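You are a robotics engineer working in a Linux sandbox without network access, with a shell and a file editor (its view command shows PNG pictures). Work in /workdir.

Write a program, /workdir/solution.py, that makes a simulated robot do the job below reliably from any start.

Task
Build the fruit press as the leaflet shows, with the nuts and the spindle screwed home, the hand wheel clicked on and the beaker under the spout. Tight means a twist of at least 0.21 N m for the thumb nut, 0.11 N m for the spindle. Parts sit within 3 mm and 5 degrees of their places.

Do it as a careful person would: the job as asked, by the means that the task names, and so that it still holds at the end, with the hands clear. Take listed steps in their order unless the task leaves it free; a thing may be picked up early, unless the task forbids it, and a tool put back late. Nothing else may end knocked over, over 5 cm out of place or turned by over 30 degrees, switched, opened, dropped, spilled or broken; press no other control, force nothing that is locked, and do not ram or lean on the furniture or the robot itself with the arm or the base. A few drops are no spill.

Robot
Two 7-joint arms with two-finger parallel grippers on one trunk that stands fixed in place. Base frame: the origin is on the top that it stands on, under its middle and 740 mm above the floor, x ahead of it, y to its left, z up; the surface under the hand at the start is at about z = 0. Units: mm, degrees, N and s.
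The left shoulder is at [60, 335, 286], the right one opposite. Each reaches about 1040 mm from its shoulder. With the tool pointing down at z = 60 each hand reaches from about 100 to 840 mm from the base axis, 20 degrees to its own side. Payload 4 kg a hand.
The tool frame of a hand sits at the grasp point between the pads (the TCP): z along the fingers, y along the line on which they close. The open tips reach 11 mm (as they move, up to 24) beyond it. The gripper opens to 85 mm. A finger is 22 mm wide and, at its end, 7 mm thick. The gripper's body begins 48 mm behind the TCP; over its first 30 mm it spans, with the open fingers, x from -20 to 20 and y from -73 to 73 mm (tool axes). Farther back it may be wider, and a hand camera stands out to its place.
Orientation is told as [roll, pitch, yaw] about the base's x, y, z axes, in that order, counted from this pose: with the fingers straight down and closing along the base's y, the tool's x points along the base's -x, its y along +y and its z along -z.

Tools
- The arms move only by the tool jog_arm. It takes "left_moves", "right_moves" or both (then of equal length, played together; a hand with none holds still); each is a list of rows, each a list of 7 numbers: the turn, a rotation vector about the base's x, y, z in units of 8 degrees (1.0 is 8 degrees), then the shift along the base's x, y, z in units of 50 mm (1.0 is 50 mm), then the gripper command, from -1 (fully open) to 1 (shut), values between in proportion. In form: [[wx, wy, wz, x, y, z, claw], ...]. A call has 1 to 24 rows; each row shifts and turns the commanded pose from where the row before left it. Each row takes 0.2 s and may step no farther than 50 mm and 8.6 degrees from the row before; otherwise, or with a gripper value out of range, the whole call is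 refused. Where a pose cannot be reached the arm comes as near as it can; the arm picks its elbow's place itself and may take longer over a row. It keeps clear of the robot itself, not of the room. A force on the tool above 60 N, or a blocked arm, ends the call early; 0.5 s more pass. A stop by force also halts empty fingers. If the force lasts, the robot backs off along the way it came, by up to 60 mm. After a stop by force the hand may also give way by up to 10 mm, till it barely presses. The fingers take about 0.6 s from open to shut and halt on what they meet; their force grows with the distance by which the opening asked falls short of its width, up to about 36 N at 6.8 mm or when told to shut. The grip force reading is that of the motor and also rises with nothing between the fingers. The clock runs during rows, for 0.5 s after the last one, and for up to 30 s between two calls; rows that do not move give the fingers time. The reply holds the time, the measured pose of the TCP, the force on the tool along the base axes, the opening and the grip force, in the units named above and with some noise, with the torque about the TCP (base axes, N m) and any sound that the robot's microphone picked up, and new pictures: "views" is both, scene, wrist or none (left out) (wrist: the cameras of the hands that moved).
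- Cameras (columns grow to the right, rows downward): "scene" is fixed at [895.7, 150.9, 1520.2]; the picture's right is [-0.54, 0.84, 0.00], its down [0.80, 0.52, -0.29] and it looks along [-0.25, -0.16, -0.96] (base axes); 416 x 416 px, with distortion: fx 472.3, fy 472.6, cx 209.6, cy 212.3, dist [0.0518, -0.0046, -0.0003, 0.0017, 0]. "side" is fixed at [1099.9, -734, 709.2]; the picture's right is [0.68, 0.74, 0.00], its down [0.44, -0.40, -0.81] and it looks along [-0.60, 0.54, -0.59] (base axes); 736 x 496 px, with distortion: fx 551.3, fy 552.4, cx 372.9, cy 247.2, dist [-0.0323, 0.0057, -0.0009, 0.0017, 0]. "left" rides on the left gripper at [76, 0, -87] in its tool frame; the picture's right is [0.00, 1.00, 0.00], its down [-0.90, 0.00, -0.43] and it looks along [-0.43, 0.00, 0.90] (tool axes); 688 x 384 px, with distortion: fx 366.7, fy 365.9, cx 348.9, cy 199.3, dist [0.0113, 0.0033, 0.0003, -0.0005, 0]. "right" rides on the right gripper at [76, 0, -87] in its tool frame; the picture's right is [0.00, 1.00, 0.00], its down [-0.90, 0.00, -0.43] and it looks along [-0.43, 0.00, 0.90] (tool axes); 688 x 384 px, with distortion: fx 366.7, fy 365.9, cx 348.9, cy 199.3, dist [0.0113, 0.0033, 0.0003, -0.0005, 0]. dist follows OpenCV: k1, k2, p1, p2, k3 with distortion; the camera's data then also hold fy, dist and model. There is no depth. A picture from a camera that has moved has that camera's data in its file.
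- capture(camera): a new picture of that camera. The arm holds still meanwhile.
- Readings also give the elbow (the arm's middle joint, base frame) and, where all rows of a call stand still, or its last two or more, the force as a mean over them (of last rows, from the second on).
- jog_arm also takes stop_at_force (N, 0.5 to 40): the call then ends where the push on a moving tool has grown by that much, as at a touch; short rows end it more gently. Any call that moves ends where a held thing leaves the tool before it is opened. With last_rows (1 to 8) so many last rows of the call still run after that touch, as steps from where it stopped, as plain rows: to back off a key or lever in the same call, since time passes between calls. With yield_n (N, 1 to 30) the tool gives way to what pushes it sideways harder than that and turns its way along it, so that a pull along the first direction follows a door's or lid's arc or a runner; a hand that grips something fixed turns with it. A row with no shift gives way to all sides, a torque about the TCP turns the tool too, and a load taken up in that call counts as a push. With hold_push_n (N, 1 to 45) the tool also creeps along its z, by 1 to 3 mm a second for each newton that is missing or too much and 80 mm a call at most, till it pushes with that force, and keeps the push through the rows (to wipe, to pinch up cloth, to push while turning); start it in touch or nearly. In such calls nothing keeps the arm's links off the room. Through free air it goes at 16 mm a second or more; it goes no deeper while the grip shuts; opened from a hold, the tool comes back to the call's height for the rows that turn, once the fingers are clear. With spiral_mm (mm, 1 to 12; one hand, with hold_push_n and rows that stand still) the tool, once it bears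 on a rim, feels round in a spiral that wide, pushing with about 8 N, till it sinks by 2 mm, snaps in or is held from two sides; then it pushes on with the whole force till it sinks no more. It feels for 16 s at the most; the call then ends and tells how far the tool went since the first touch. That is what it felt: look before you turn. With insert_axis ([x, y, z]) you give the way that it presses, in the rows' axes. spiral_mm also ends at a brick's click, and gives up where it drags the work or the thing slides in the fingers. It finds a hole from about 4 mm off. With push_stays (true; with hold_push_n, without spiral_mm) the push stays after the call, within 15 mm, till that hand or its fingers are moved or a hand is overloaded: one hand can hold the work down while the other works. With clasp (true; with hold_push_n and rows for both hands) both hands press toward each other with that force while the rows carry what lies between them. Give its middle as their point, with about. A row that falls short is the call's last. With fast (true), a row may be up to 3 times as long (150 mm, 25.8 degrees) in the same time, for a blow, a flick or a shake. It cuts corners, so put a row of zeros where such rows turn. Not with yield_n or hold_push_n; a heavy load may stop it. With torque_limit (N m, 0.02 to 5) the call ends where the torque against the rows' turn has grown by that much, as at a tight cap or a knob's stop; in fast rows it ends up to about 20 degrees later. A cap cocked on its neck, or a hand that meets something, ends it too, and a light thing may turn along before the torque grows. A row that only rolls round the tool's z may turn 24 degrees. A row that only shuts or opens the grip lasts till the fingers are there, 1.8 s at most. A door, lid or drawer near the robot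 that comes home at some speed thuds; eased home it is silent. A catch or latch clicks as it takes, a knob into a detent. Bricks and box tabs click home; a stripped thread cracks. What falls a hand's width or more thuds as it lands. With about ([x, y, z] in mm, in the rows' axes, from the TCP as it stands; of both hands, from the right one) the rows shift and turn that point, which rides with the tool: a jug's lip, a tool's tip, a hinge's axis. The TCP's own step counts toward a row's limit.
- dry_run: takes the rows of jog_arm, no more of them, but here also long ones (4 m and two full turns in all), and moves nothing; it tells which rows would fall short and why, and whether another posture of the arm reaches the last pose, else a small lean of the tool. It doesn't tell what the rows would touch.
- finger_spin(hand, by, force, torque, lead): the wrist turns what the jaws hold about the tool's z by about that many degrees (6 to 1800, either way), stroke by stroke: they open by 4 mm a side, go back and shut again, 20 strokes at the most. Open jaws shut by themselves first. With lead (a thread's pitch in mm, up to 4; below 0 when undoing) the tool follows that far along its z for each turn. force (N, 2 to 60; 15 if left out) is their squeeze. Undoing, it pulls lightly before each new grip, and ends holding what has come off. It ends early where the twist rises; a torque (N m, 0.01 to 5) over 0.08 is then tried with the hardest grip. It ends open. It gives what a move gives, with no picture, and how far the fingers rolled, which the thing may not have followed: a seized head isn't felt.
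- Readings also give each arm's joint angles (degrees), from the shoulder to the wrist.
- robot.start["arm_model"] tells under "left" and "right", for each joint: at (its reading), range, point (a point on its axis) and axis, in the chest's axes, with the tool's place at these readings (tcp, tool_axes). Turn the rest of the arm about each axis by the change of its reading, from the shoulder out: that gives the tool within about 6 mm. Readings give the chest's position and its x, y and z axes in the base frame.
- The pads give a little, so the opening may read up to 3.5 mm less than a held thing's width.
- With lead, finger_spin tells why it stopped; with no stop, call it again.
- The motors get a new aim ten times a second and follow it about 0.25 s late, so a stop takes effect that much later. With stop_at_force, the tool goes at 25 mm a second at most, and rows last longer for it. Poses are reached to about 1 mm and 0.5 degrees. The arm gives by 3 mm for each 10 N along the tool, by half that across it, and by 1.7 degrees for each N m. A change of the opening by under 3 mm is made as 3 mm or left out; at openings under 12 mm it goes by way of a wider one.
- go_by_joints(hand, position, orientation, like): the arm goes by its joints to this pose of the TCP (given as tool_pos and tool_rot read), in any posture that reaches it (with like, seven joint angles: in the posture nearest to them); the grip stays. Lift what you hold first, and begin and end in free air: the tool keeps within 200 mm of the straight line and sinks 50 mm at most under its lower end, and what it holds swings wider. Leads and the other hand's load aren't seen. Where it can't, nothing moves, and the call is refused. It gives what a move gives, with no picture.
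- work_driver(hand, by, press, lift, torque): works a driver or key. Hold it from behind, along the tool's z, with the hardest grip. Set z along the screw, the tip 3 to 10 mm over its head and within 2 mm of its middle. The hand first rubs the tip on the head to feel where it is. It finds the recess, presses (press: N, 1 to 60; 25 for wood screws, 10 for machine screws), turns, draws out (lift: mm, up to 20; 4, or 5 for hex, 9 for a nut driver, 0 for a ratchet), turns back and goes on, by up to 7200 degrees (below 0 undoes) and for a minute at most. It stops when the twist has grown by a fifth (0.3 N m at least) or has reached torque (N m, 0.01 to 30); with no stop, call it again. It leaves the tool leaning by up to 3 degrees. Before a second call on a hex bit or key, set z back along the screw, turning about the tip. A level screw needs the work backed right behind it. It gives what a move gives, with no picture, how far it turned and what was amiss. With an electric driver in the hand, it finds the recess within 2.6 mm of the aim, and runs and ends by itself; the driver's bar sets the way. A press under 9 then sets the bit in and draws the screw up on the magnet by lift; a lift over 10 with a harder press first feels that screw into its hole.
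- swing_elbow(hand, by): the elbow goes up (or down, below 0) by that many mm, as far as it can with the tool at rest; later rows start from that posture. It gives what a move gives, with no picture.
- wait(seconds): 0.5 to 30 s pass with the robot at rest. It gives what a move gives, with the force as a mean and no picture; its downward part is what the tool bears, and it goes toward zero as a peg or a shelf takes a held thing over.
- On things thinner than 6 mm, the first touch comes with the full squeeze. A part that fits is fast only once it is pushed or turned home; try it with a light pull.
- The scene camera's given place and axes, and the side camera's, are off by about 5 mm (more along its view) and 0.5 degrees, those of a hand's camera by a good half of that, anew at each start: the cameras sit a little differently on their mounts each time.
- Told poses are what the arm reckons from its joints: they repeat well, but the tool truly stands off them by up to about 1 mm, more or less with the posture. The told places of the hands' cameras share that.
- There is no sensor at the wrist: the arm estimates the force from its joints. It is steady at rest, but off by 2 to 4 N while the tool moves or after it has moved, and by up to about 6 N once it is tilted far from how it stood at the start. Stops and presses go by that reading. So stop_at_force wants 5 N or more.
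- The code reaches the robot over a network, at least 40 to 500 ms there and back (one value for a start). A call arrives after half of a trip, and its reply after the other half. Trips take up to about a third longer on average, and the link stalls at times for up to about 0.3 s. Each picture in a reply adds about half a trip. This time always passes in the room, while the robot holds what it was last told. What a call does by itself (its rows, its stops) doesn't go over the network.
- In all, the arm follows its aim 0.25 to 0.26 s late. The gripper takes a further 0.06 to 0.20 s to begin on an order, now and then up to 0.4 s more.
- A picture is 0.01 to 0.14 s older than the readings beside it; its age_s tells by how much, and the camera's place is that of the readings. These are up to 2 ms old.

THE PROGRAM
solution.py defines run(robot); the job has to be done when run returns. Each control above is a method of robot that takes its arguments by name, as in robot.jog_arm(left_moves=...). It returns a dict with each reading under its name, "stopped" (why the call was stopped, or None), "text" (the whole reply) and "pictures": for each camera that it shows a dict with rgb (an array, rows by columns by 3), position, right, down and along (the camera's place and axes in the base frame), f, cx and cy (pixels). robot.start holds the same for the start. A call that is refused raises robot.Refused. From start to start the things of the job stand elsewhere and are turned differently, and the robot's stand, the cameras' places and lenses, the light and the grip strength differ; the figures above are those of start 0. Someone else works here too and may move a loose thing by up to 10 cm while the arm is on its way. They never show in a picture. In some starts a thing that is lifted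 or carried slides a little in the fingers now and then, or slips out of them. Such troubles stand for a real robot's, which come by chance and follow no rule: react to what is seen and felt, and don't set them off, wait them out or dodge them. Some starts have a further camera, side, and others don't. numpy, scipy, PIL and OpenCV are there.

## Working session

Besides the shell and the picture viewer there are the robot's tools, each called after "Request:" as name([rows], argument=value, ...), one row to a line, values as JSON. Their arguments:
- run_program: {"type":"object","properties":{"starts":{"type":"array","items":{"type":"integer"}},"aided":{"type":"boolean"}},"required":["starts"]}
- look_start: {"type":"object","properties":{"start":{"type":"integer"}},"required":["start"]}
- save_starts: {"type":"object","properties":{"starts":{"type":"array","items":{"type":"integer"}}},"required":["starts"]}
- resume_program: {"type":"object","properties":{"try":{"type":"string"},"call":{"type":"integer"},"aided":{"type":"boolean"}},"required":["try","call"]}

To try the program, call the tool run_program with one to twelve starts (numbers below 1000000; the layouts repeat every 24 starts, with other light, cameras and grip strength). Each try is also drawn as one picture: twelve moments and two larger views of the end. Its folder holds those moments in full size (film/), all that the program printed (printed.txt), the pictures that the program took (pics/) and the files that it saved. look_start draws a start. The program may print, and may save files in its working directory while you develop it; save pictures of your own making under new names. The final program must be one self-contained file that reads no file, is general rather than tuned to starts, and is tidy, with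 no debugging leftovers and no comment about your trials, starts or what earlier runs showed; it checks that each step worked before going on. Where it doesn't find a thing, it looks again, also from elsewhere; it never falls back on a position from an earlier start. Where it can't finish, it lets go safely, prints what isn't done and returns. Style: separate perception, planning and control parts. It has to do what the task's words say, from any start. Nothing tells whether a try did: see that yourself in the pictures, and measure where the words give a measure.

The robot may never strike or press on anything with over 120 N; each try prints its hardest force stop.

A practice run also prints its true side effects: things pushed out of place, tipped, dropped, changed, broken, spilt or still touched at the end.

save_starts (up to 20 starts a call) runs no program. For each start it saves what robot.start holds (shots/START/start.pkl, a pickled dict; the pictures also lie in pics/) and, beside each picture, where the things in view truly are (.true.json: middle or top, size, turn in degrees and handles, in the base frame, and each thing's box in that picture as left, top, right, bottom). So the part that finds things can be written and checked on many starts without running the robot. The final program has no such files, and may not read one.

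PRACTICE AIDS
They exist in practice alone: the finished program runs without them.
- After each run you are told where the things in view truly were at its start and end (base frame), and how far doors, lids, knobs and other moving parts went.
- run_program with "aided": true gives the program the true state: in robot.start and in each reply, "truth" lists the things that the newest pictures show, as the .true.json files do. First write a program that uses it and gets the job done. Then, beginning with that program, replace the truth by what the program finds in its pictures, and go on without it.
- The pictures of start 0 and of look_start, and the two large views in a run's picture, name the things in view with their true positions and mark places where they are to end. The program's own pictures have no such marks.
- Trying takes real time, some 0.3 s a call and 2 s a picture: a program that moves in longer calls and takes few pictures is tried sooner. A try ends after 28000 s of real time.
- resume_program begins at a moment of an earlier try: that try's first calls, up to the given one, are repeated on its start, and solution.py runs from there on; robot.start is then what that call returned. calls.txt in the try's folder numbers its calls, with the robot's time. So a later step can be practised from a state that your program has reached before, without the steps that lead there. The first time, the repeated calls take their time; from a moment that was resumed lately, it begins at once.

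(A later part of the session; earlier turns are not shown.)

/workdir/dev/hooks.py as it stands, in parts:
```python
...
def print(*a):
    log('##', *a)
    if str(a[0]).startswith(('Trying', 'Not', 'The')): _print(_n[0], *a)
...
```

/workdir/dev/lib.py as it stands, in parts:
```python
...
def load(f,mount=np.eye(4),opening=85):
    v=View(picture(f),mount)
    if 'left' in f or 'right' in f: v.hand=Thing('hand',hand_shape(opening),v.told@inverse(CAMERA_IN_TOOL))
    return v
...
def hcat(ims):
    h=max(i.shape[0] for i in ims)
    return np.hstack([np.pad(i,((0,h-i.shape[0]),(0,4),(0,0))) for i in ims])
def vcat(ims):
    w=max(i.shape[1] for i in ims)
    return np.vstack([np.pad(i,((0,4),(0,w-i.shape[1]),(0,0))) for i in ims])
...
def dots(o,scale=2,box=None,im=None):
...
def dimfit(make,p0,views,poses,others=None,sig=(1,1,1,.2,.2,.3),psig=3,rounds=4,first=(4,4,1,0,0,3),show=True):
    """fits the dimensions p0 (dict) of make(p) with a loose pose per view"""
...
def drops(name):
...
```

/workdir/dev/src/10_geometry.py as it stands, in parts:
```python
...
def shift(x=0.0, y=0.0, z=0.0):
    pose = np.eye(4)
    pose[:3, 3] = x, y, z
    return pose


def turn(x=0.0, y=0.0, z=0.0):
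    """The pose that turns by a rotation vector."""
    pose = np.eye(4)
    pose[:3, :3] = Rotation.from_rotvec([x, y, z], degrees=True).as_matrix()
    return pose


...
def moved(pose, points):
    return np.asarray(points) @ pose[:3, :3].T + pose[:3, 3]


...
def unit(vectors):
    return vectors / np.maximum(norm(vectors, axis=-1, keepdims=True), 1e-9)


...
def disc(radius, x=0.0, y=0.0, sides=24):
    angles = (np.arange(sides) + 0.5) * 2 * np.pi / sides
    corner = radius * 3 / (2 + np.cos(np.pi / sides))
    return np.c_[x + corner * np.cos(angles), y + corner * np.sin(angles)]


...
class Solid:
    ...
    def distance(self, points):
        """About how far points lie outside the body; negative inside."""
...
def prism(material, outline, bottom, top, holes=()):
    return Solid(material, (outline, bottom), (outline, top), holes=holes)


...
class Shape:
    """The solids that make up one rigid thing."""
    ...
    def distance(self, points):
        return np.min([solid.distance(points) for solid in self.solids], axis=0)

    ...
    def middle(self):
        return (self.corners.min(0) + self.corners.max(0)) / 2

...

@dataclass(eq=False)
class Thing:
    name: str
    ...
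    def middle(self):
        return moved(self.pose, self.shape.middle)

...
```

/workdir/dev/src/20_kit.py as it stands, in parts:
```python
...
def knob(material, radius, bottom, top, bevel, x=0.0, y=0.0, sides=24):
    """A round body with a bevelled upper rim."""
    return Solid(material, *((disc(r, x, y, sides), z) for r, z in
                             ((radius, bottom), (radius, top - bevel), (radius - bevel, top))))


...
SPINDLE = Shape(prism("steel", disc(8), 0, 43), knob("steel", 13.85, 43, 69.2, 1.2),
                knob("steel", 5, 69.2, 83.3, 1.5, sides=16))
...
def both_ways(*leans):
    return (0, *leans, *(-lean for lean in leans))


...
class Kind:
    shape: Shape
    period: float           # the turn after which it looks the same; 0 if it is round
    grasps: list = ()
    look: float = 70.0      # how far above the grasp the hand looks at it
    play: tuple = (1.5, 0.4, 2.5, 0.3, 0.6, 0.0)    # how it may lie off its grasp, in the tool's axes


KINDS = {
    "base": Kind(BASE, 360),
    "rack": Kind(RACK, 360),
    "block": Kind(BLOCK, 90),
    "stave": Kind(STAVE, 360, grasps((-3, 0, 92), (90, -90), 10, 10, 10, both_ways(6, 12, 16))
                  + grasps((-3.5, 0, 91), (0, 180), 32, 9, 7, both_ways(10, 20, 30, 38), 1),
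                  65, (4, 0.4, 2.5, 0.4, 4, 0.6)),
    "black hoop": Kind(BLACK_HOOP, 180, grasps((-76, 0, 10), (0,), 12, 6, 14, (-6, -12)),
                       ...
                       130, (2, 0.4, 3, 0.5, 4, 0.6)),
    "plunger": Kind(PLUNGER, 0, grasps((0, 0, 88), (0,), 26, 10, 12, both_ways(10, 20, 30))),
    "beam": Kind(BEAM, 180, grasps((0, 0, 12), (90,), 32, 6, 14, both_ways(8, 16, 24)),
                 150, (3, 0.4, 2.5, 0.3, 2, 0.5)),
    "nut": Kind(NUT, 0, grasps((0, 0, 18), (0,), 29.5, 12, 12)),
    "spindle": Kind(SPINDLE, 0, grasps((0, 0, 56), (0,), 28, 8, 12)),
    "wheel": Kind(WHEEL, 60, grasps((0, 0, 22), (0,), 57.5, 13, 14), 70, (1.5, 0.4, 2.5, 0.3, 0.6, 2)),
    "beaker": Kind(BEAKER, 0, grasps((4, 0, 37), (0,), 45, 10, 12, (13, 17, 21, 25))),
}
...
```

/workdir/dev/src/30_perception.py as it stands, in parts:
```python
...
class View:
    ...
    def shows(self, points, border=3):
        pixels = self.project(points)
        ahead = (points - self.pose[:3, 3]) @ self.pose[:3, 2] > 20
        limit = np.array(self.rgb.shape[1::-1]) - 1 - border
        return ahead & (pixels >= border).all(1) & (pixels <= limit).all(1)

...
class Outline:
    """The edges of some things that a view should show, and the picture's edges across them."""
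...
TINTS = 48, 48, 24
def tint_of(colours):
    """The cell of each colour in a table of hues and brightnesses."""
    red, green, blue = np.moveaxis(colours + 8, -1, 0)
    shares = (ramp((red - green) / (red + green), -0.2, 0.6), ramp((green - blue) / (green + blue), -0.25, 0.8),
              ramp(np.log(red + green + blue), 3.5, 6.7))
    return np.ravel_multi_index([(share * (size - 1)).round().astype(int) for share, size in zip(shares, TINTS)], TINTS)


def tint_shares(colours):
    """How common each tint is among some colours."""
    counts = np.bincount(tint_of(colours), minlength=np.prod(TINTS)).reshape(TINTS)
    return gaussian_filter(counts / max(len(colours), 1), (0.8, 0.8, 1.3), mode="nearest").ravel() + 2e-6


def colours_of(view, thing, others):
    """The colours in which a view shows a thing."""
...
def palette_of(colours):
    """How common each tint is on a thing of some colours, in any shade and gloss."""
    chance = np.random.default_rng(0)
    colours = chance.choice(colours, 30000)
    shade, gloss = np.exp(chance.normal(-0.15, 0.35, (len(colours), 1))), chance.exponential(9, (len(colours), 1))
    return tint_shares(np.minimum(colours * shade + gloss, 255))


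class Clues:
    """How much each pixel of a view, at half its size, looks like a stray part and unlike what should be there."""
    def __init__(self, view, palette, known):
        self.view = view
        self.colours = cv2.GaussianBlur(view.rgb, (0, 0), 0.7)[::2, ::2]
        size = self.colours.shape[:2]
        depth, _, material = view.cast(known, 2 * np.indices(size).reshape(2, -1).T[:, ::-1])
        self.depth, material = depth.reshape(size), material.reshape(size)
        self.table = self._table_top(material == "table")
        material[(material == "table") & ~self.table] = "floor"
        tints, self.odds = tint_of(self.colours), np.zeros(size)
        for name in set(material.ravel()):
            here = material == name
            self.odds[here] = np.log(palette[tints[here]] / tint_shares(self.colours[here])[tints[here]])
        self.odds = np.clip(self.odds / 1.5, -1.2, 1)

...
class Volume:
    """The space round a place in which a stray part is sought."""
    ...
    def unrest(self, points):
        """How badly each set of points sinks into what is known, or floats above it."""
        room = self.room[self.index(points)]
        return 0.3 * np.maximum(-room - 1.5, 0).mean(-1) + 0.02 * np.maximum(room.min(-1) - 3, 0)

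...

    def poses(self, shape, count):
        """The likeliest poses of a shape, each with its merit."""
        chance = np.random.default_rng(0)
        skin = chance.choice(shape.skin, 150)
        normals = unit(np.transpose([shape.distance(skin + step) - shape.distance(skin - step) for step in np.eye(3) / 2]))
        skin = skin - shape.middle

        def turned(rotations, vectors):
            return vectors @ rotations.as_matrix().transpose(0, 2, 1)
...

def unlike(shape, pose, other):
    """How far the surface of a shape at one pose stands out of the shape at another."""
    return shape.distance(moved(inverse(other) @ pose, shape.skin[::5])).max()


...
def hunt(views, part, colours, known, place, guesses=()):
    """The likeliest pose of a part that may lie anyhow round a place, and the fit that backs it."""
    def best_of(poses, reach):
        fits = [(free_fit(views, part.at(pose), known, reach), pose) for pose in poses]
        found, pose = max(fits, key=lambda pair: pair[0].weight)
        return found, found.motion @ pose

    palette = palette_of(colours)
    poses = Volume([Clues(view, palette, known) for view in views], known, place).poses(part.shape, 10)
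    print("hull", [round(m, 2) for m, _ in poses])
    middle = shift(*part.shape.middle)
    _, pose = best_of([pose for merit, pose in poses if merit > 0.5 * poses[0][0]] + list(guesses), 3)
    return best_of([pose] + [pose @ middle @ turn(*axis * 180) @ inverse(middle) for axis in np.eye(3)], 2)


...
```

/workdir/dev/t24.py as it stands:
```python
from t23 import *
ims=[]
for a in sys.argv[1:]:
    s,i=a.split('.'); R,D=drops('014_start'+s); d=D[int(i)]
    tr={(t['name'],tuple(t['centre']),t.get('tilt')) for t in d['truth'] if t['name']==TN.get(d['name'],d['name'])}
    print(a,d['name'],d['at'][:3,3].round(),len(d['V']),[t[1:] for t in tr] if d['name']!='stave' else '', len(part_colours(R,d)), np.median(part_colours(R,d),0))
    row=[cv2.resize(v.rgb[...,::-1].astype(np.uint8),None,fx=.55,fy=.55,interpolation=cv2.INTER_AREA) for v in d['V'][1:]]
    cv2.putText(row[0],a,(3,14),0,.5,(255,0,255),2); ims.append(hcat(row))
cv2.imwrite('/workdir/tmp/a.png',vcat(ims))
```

View /workdir/tmp/a.png

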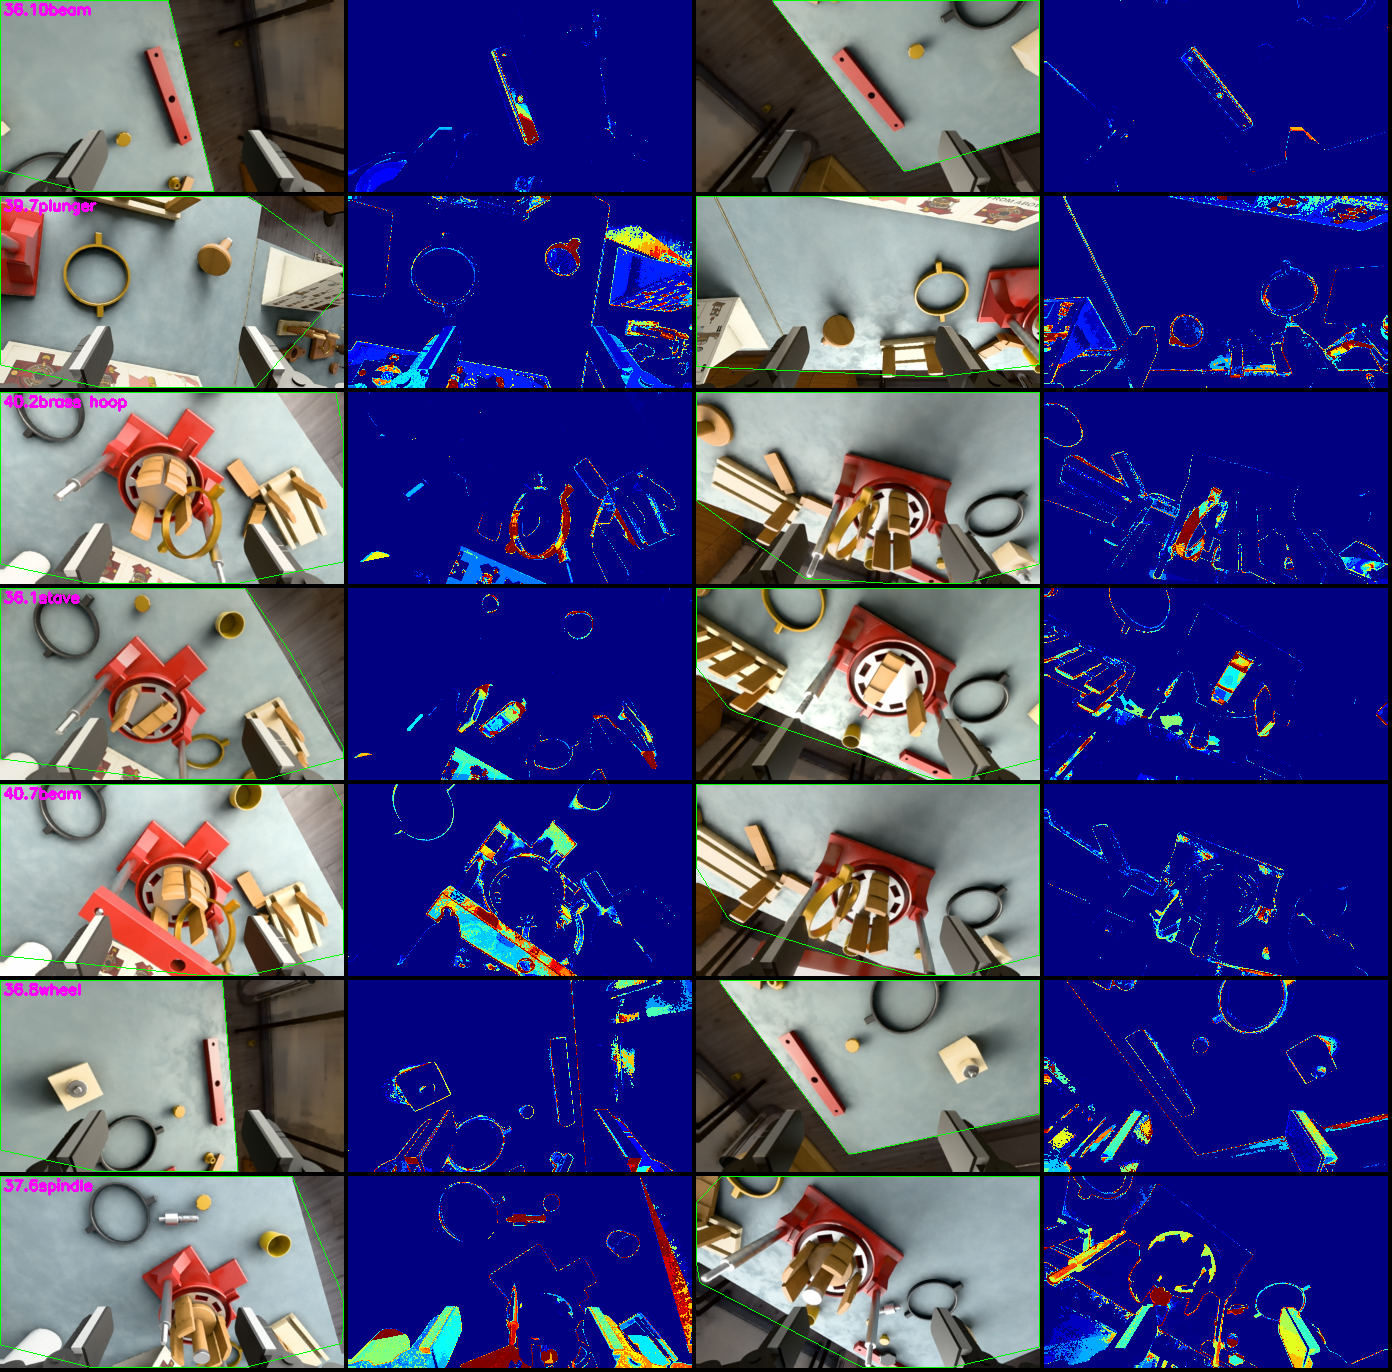

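```bash
cd /workdir/dev; python3 - <<'EOF'
s=open('src/30_perception.py').read()
s=s.replace('''def tint_shares(colours):
    """How common each tint is among some colours."""
    counts = np.bincount(tint_of(colours), minlength=np.prod(TINTS)).reshape(TINTS)
    return gaussian_filter(counts / max(len(colours), 1), (0.8, 0.8, 1.3), mode="nearest").ravel() + 2e-6


''','')
s=s.replace('''chance.exponential(9, (len(colours), 1))
    return tint_shares(np.minimum(colours * shade + gloss, 255))''','''chance.exponential(11, (len(colours), 1))
    counts = np.bincount(tint_of(np.minimum(colours * shade + gloss, 255)), minlength=np.prod(TINTS))
    return gaussian_filter(counts.reshape(TINTS) / len(colours), (0.8, 0.8, 1.3), mode="nearest").ravel() + 2e-6''')
s=s.replace("tint_shares(self.colours[here])","palette_of(self.colours[here])")
a=s.index('    def poses(self, shape, count):'); b=s.index('def unlike(')
s=s[:a]+'''    def poses(self, shape, count, rest=None):
        """The likeliest poses of a shape, lying anyhow or in one way on the table, each with its merit."""
        chance = np.random.default_rng(0)
        skin = chance.choice(shape.skin, 150)
        normals = unit(np.transpose([shape.distance(skin + step) - shape.distance(skin - step) for step in np.eye(3) / 2]))
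        skin = skin - shape.middle
        free = rest is None
        tries, kept, rounds = (100000, 300, 250) if free else (10000, 40, 80)

        def turned(rotations, vectors):
            return vectors @ rotations.as_matrix().transpose(0, 2, 1)

        def merit(rotations, places):
            return self.merit(turned(rotations, skin) + places[:, None], turned(rotations, normals))

        def spins(angles):
            return Rotation.from_rotvec(angles * [0, 0, 1])

        weights = np.maximum(self.likeness - 0.1, 1e-3) ** 2 * (self.room > 0) * (self.room < 40)
        rotations = (Rotation.random(tries, chance) if free else
                     spins(chance.uniform(0, 2 * np.pi, (tries, 1))) * Rotation.from_matrix(rest[:3, :3]))
        places = (chance.choice(self.cells, tries, p=weights / weights.sum())
                  - rotations.apply(chance.choice(skin, tries)))
        if not free:
            places[:, 2] = moved(rest, shape.middle)[2]
        points = turned(rotations, skin[:30]) + places[:, None]
        best = np.argsort(self.unrest(points) - self.likeness[self.index(points)].mean(1))[:kept]
        rotations, places = rotations[best], places[best]
        merits, levers = merit(rotations, places), np.ptp(skin, axis=0) @ (1 - np.eye(3)) / 2.5
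        for stride in np.geomspace(6, 0.7, rounds):
            twists, shifts = chance.normal(size=(2, kept, 3)) * stride
            trial = (rotations * Rotation.from_rotvec(twists / levers) if free else spins(twists / shape.radius) * rotations,
                     places + shifts * [0.5, 0.5, 0.5 * free])
            gained = merit(*trial)
            better = gained > merits
            merits[better], places[better] = gained[better], trial[1][better]
            rotations = Rotation.from_quat(np.where(better[:, None], trial[0].as_quat(), rotations.as_quat()))
        poses = []
        for index in np.argsort(-merits):
            pose = shift(*places[index]) @ turn(*rotations[index].as_rotvec(degrees=True)) @ shift(*-shape.middle)
            if len(poses) < count and all(unlike(shape, pose, other) > 3.5 for _, other in poses):
                poses.append((merits[index], pose))
        return poses


'''+s[b:]
s=s.replace('''    poses = Volume([Clues(view, palette, known) for view in views], known, place).poses(part.shape, 10)
    print("hull", [round(m, 2) for m, _ in poses])
''','''    volume = Volume([Clues(view, palette, known) for view in views], known, place)
    poses = volume.poses(part.shape, 8)
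    for rest in KINDS[part.name].rests:
        poses += volume.poses(part.shape, 3, rest)
    print("hull", [round(m, 2) for m, _ in poses])
''').replace("if merit > 0.5 * poses[0][0]]","if merit >= 0.5 * max(poses, key=lambda pair: pair[0])[0]]")
open('src/30_perception.py','w').write(s)

s=open('src/20_kit.py').read()
s=s.replace('''    play: tuple = (1.5, 0.4, 2.5, 0.3, 0.6, 0.0)    # how it may lie off its grasp, in the tool's axes
''','''    play: tuple = (1.5, 0.4, 2.5, 0.3, 0.6, 0.0)    # how it may lie off its grasp, in the tool's axes
    tilts: tuple = (0,)     # the turns about its y in which it can lie on the table

    @cached_property
    def rests(self):
        return [grounded(self.shape, turn(y=tilt)) for tilt in self.tilts]
''')
s=s.replace('''both_ways(10, 20, 30))),
    "beam"''','''both_ways(10, 20, 30)), tilts=(0, 108)),
    "beam"''')
s=s.replace('''29.5, 12, 12)),''','''29.5, 12, 12), tilts=(0, 66, 90, 180)),''').replace('''(0,), 28, 8, 12)),''','''(0,), 28, 8, 12), tilts=(83, 90)),''')
s=s.replace("70, (1.5, 0.4, 2.5, 0.3, 0.6, 2)),","70, (1.5, 0.4, 2.5, 0.3, 0.6, 2),\n                  (0, 48, 180)),").replace("(13, 17, 21, 25))),","(13, 17, 21, 25)), tilts=(0, 86, 180)),")
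s=s.replace("65, (4, 0.4, 2.5, 0.4, 4, 0.6)),","65, (4, 0.4, 2.5, 0.4, 4, 0.6), (94, -90)),")
open('src/20_kit.py','w').write(s)
s=open('src/10_geometry.py').read()
s=s.replace('''@dataclass(eq=False)
class Thing:''','''def grounded(shape, pose):
    """A pose lowered until the shape touches the table."""
    return shift(z=-moved(pose, shape.corners)[:, 2].min()) @ pose


@dataclass(eq=False)
class Thing:''')
open('src/10_geometry.py','w').write(s)
EOF
export OMP_NUM_THREADS=1; rm -f /workdir/tmp/h??.png; (timeout 578 python3 t23.py all 24 33 34 35 36 > /workdir/tmp/o1.txt 2>&1 &  timeout 578 python3 t23.py all 37 39 40 41 42 > /workdir/tmp/o2.txt 2>&1; wait); cat /workdir/tmp/o1.txt /workdir/tmp/o2.txt | grep -E '^\*|nut|wheel|spindle|Trace|Error'; cat /workdir/tmp/o?.txt | wc -l
```

```text
*24.2 nut      sup 0.42 ext  170 mid [511.  45.  14.] tilt  65 | err 4 tilt 62 [508.0, 42.0, 13.0] [1.19 1.18 1.16] 14 s
 24.4 nut      sup 0.73 ext  136 mid [510.  42.  13.] tilt  62 | err 2 tilt 62  [0.8  0.79 0.76] 13 s
 24.6 spindle  sup 0.59 ext  256 mid [90. 98. 47.] tilt   0 |  [0.84 0.84 0.83] 13 s
*24.7 wheel    sup 0.10 ext   74 mid [ 389. -100.  275.] tilt   3 |  [0.09 0.08 0.07] 13 s
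*33.3 stave    sup 0.48 ext   29 mid [ 587. -189.   42.] tilt 115 | err 903 tilt 90 [894.0, 159.0, -732.0] [0.04 0.04 0.03] 10 s
 33.4 nut      sup 0.75 ext  172 mid [665. 514.  12.] tilt   1 | err 1 tilt 0  [1.31 1.3  1.28] 11 s
 33.5 spindle  sup 0.56 ext  254 mid [492. 633.  46.] tilt   1 |  [0.28 0.28 0.27] 10 s
 33.6 wheel    sup 0.81 ext  299 mid [610. 636.  14.] tilt   1 |  [1.17 1.14 1.14] 12 s
*34.2 stave    sup 0.81 ext  158 mid [622. 160.   6.] tilt  91 | err 151 tilt 90 [709.0, 41.0, 36.0] [0.47 0.47 0.46] 13 s
*34.4 spindle  sup 0.12 ext  162 mid [473. 856.   5.] tilt  93 |  [0.39 0.39 0.39] 11 s
 34.7 wheel    sup 0.69 ext  273 mid [526. 475.  18.] tilt  46 |  [0.4  0.39 0.38] 14 s
 35.4 nut      sup 0.77 ext  175 mid [669. 414.  12.] tilt   1 | err 1 tilt 0  [1.36 1.35 1.35] 13 s
 35.5 nut      sup 0.75 ext  155 mid [680. 387.  12.] tilt  67 | err 1 tilt 67  [1.16 1.15 1.14] 12 s
*35.6 wheel    sup 0.19 ext   99 mid [521. 243. 273.] tilt   8 |  [0.13 0.1  0.07] 9 s
 35.7 spindle  sup 0.50 ext  218 mid [537. 629.  46.] tilt   0 |  [0.31 0.31 0.31] 9 s
 36.5 nut      sup 0.66 ext  176 mid [689. 352.  12.] tilt 180 | err 1 tilt 180  [1.17 1.16 1.15] 10 s
*36.6 beaker   sup 0.49 ext   22 mid [460. -12.  39.] tilt 118 | err 1643 tilt 0 [1787.0, 594.0, -716.0] [0.04 0.03 0.03] 10 s
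 36.7 nut      sup 0.76 ext  180 mid [610. 516.  12.] tilt   3 | err 0 tilt 0  [1.32 1.32 1.31] 11 s
*36.8 wheel    sup 0.41 ext   35 mid [669. 324.  39.] tilt 139 |  [0.03 0.02 0.02] 9 s
*36.9 spindle  sup 0.23 ext  129 mid [293. 237.  11.] tilt  83 |  [0.68 0.68 0.68] 10 s
 37.2 wheel    sup 0.71 ext  272 mid [709. 569.  14.] tilt  10 |  [0.78 0.78 0.76] 17 s
 37.4 nut      sup 0.77 ext  174 mid [658. 510.  10.] tilt   1 | err 2 tilt 0  [1.37 1.36 1.35] 13 s
*37.6 spindle  sup 0.14 ext  178 mid [247. 140.   4.] tilt  94 |  [0.77 0.77 0.77] 12 s
 39.4 nut      sup 0.82 ext  156 mid [627. 423.  12.] tilt   1 | err 2 tilt 0  [1.27 1.27 1.27] 12 s
 39.5 wheel    sup 0.57 ext  293 mid [679. 476.  -1.] tilt   2 |  [1.11 1.02 1.02] 13 s
 39.6 nut      sup 0.74 ext  146 mid [594. 404.  12.] tilt   0 | err 1 tilt 0  [0.98 0.97 0.96] 11 s
*40.3 wheel    sup 0.33 ext   45 mid [350. 844.  34.] tilt 152 |  [0.06 0.05 0.05] 11 s
 40.5 nut      sup 0.77 ext  188 mid [670. 488.  13.] tilt   2 | err 2 tilt 0  [1.33 1.31 1.31] 12 s
 40.6 nut      sup 0.75 ext  179 mid [737. 363.  12.] tilt  63 | err 1 tilt 62  [0.92 0.9  0.89] 11 s
*40.7 beam     sup 0.32 ext   19 mid [ 441. -121.   30.] tilt 145 | err 442 tilt 8 [534.0, 254.0, 245.0] [0.07 0.07 0.06] 10 s
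*41.1 stave    sup 0.24 ext  247 mid [641.  22.  59.] tilt  28 | err 48 tilt 94 [670.0, 1.0, 27.0] [0.11 0.11 0.11] 11 s
 41.6 nut      sup 0.79 ext  175 mid [557. 441.  11.] tilt 180 | err 2 tilt 180  [1.29 1.24 1.23] 14 s
*41.8 spindle  sup 0.33 ext  281 mid [561. 588.  12.] tilt  88 |  [0.7  0.68 0.67] 12 s
*41.9 wheel    sup 0.24 ext   60 mid [304. 856.  24.] tilt 168 |  [0.29 0.29 0.28] 12 s
 42.2 nut      sup 0.78 ext  166 mid [494. 162. 254.] tilt   0 | err 1 tilt 0  [0.68 0.67 0.66] 10 s
*42.4 plunger  sup 0.25 ext  245 mid [684. -66.  16.] tilt  74 | err 154 tilt 0 [705.0, 77.0, 71.0] [0.13 0.12 0.12] 13 s
*42.5 wheel    sup 0.00 ext    2 mid [402. 872. -24.] tilt 100 |  [0.02 0.   0.  ] 8 s
*42.6 spindle  sup 0.39 ext  246 mid [657. 583.  12.] tilt  87 |  [0.25 0.25 0.24] 11 s
86
```

```bash
cd /workdir/dev; python3 t24.py 35.6 40.3 41.9 42.5 36.9 >/dev/null; cat > t26.py <<'EOF'
from t23 import *
ims=[]
for a in sys.argv[1:]:
    s,i=a.split('.'); R,D=drops('014_start'+s); d=D[int(i)]; P=[r[1] for r in pickle.load(open(f'/workdir/tmp/h{s}.pkl','rb')) if r[0]==int(i)][0]
    p=Thing(d['name'],KINDS[d['name']].shape,P); ims.append(hcat([dots(Outline(v,[p],d['K'],4),4,'auto') for v in d['V'][1:] if v.shows(p.middle[None])[0]]))
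cv2.imwrite('/workdir/tmp/b.png',vcat(ims))
EOF
python3 t26.py 41.8 42.6
```

```text
(no output)
```

View /workdir/tmp/a.png

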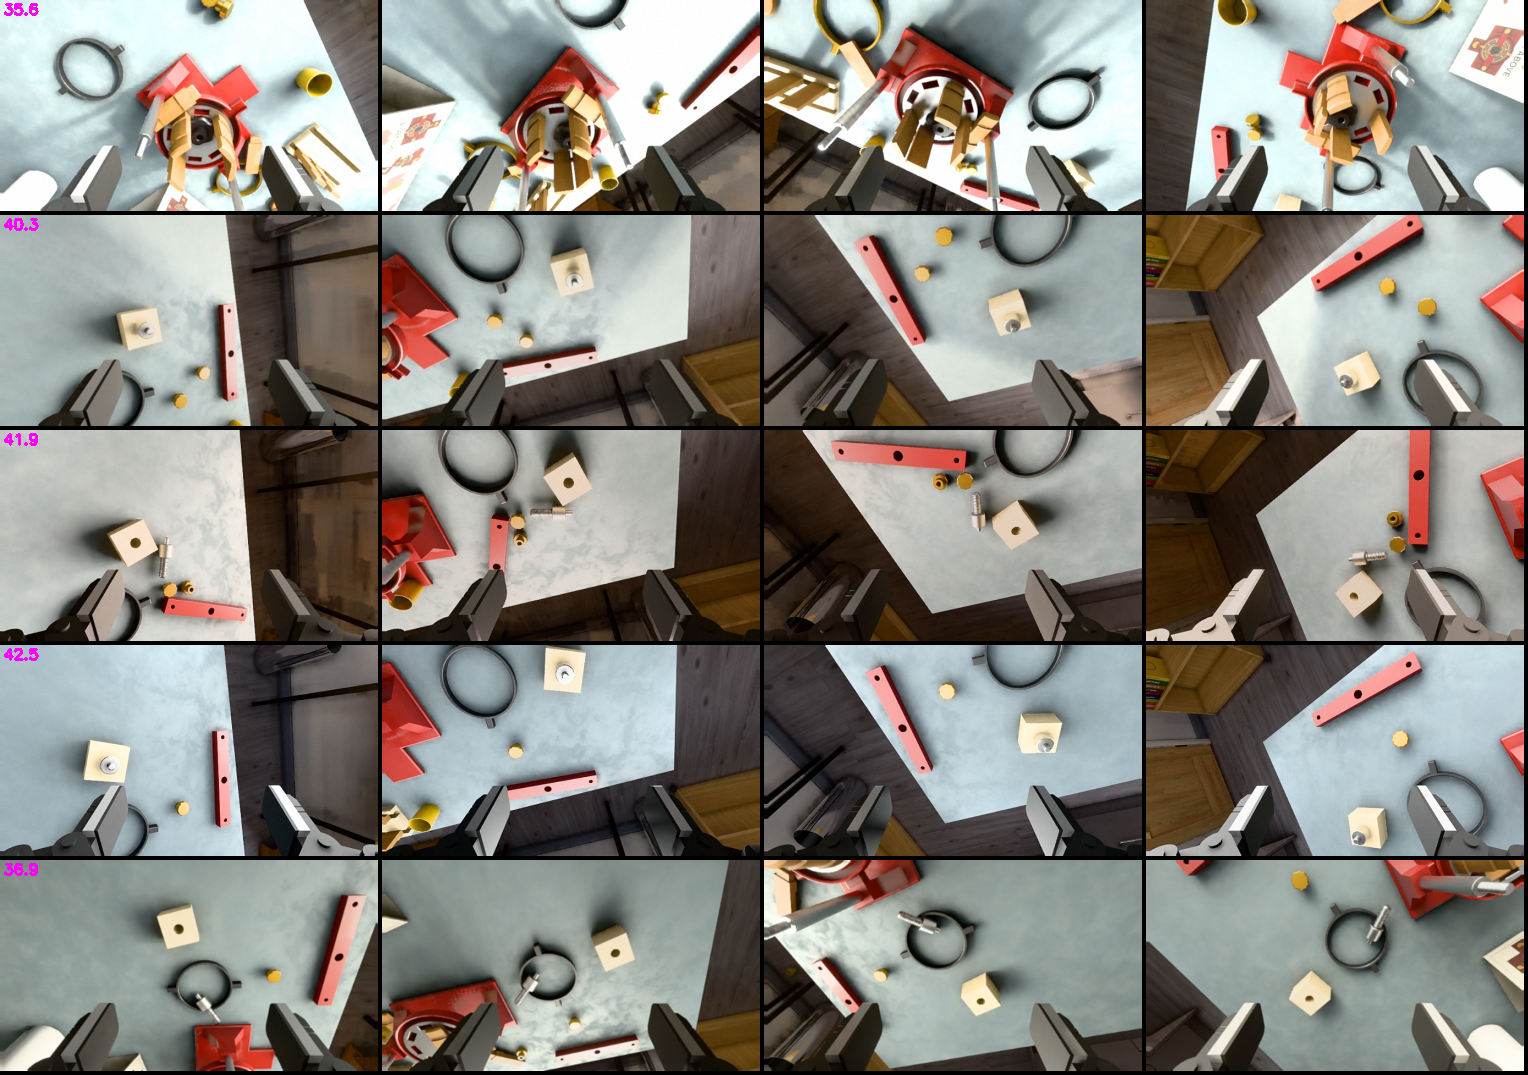

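View /workdir/tmp/b.png

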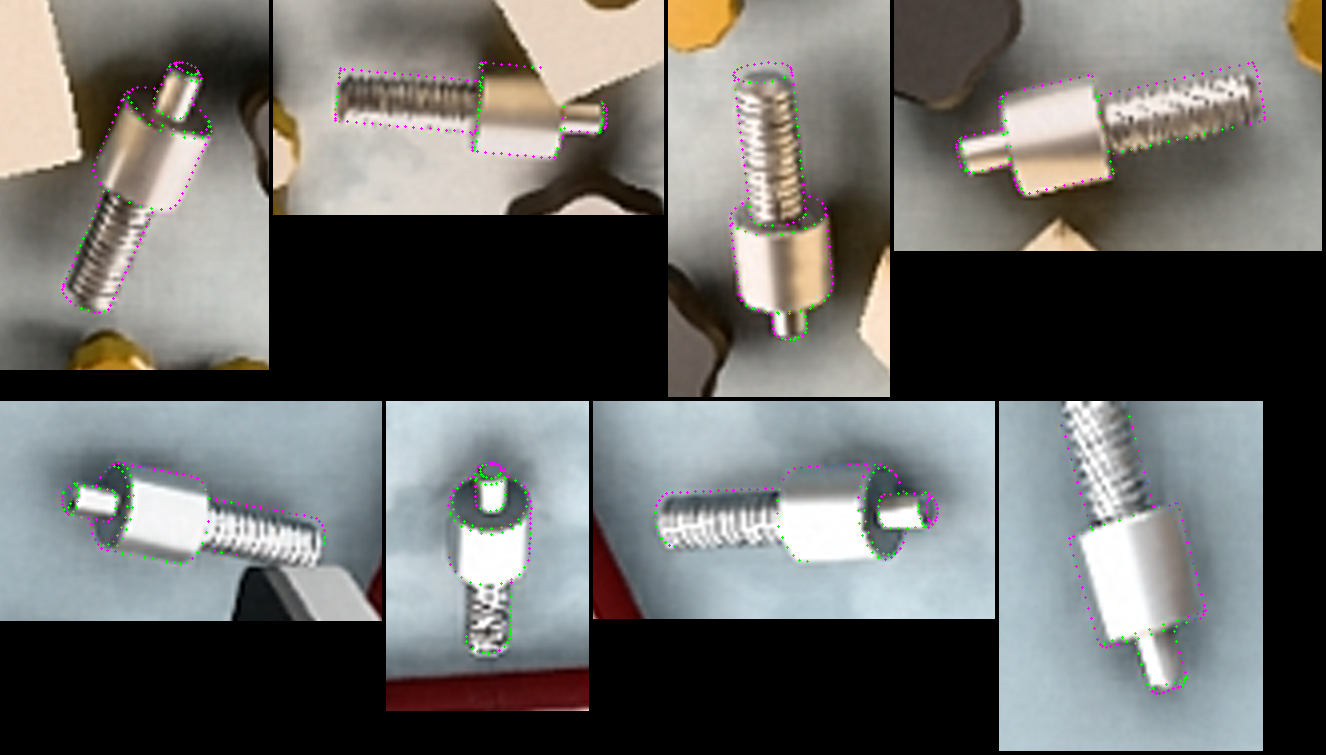

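```bash
cd /workdir/dev; cat > t27.py <<'EOF'
from t23 import *
V=[];Ps=[];O=[]
for a in ('41.8','42.6'):
    s,i=a.split('.'); R,D=drops('014_start'+s); d=D[int(i)]; P=[r[1] for r in pickle.load(open(f'/workdir/tmp/h{s}.pkl','rb')) if r[0]==int(i)][0]
    for v in d['V']:
        if v.shows(moved(P,SPINDLE.corners)).all(): V.append(v);Ps.append(P);O.append(d['K'])
mk=lambda p: Shape(prism("steel", disc(p.r), p.z0, 43), knob("steel", p.R, 43, p.z1, 1.2), knob("steel", p.rp, p.z1, p.z2, 1.5, sides=16))
sh,Q=dimfit(mk,dict(r=7.3,z0=1.5,R=13.85,z1=69.2,rp=5,z2=83.3),V,Ps,O,sig=(.7,.7,.7,.5,.5,0),first=None,show=False,psig=1.5)
EOF
python3 t27.py
```

```text
support 0.40 r=5.75(0.16) z0=0.48(0.39) R=13.29(0.19) z1=69.02(0.26) rp=2.50(0.23) z2=83.01(0.46)
```

```bash
cd /workdir/dev; cat t22.py; python3 - <<'EOF'
from lib import *
R,D=drops('014_start39'); d=D[7]
a=hcat([v.rgb[...,::-1].astype(np.uint8) for v in d['V'][1:3]])
b=hcat([cv2.resize(cv2.imread('/workdir/shots/15/pics/000_scene.png'),None,fx=1.5,fy=1.5)]+[cv2.imread(f) for f in glob.glob('/workdir/shots/15/pics/000_side.png')+glob.glob('/workdir/shots/14/pics/000_side.png')][:1])
cv2.imwrite('/workdir/tmp/a.png',vcat([a,b]))
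EOF
```

```text
from lib import *
import lib
sh=Shape(Solid('pale',(oblong(-4,0,-213,213),0),(oblong(-165,-161,-213,213),252)))
def go(d,files,B):
    out=[]
    for f in files:
        v=View(picture(f)); t=Thing('e',sh,turn(z=heading(B)-35)); x,y=B[:2,3]
        m,mo=search([v],[t],[Thing('b',BASE,B)],(x-540,x+540,y-540,y+540),70)
        if mo is not None:
            P=inverse(B)@mo@t.pose; out.append('%s %.2f (%4.0f %4.0f %3.0f)'%(f[-9:-4],m,*P[:2,3],heading(P)))
    print(d[-11:],' | '.join(out),flush=True)
for d in sorted(glob.glob('/workdir/runs/01[34]_*'))[int(sys.argv[1])::2]:
    B=[t for t in truth_things(truth('/workdir/shots/%d/pics'%(int(d[-2:])%24))) if t.name=='base'][0].pose
    go(d,sorted(glob.glob(d+'/pics/*scene.png'))[:2]+glob.glob(d+'/pics/000_side.png'),B)
```

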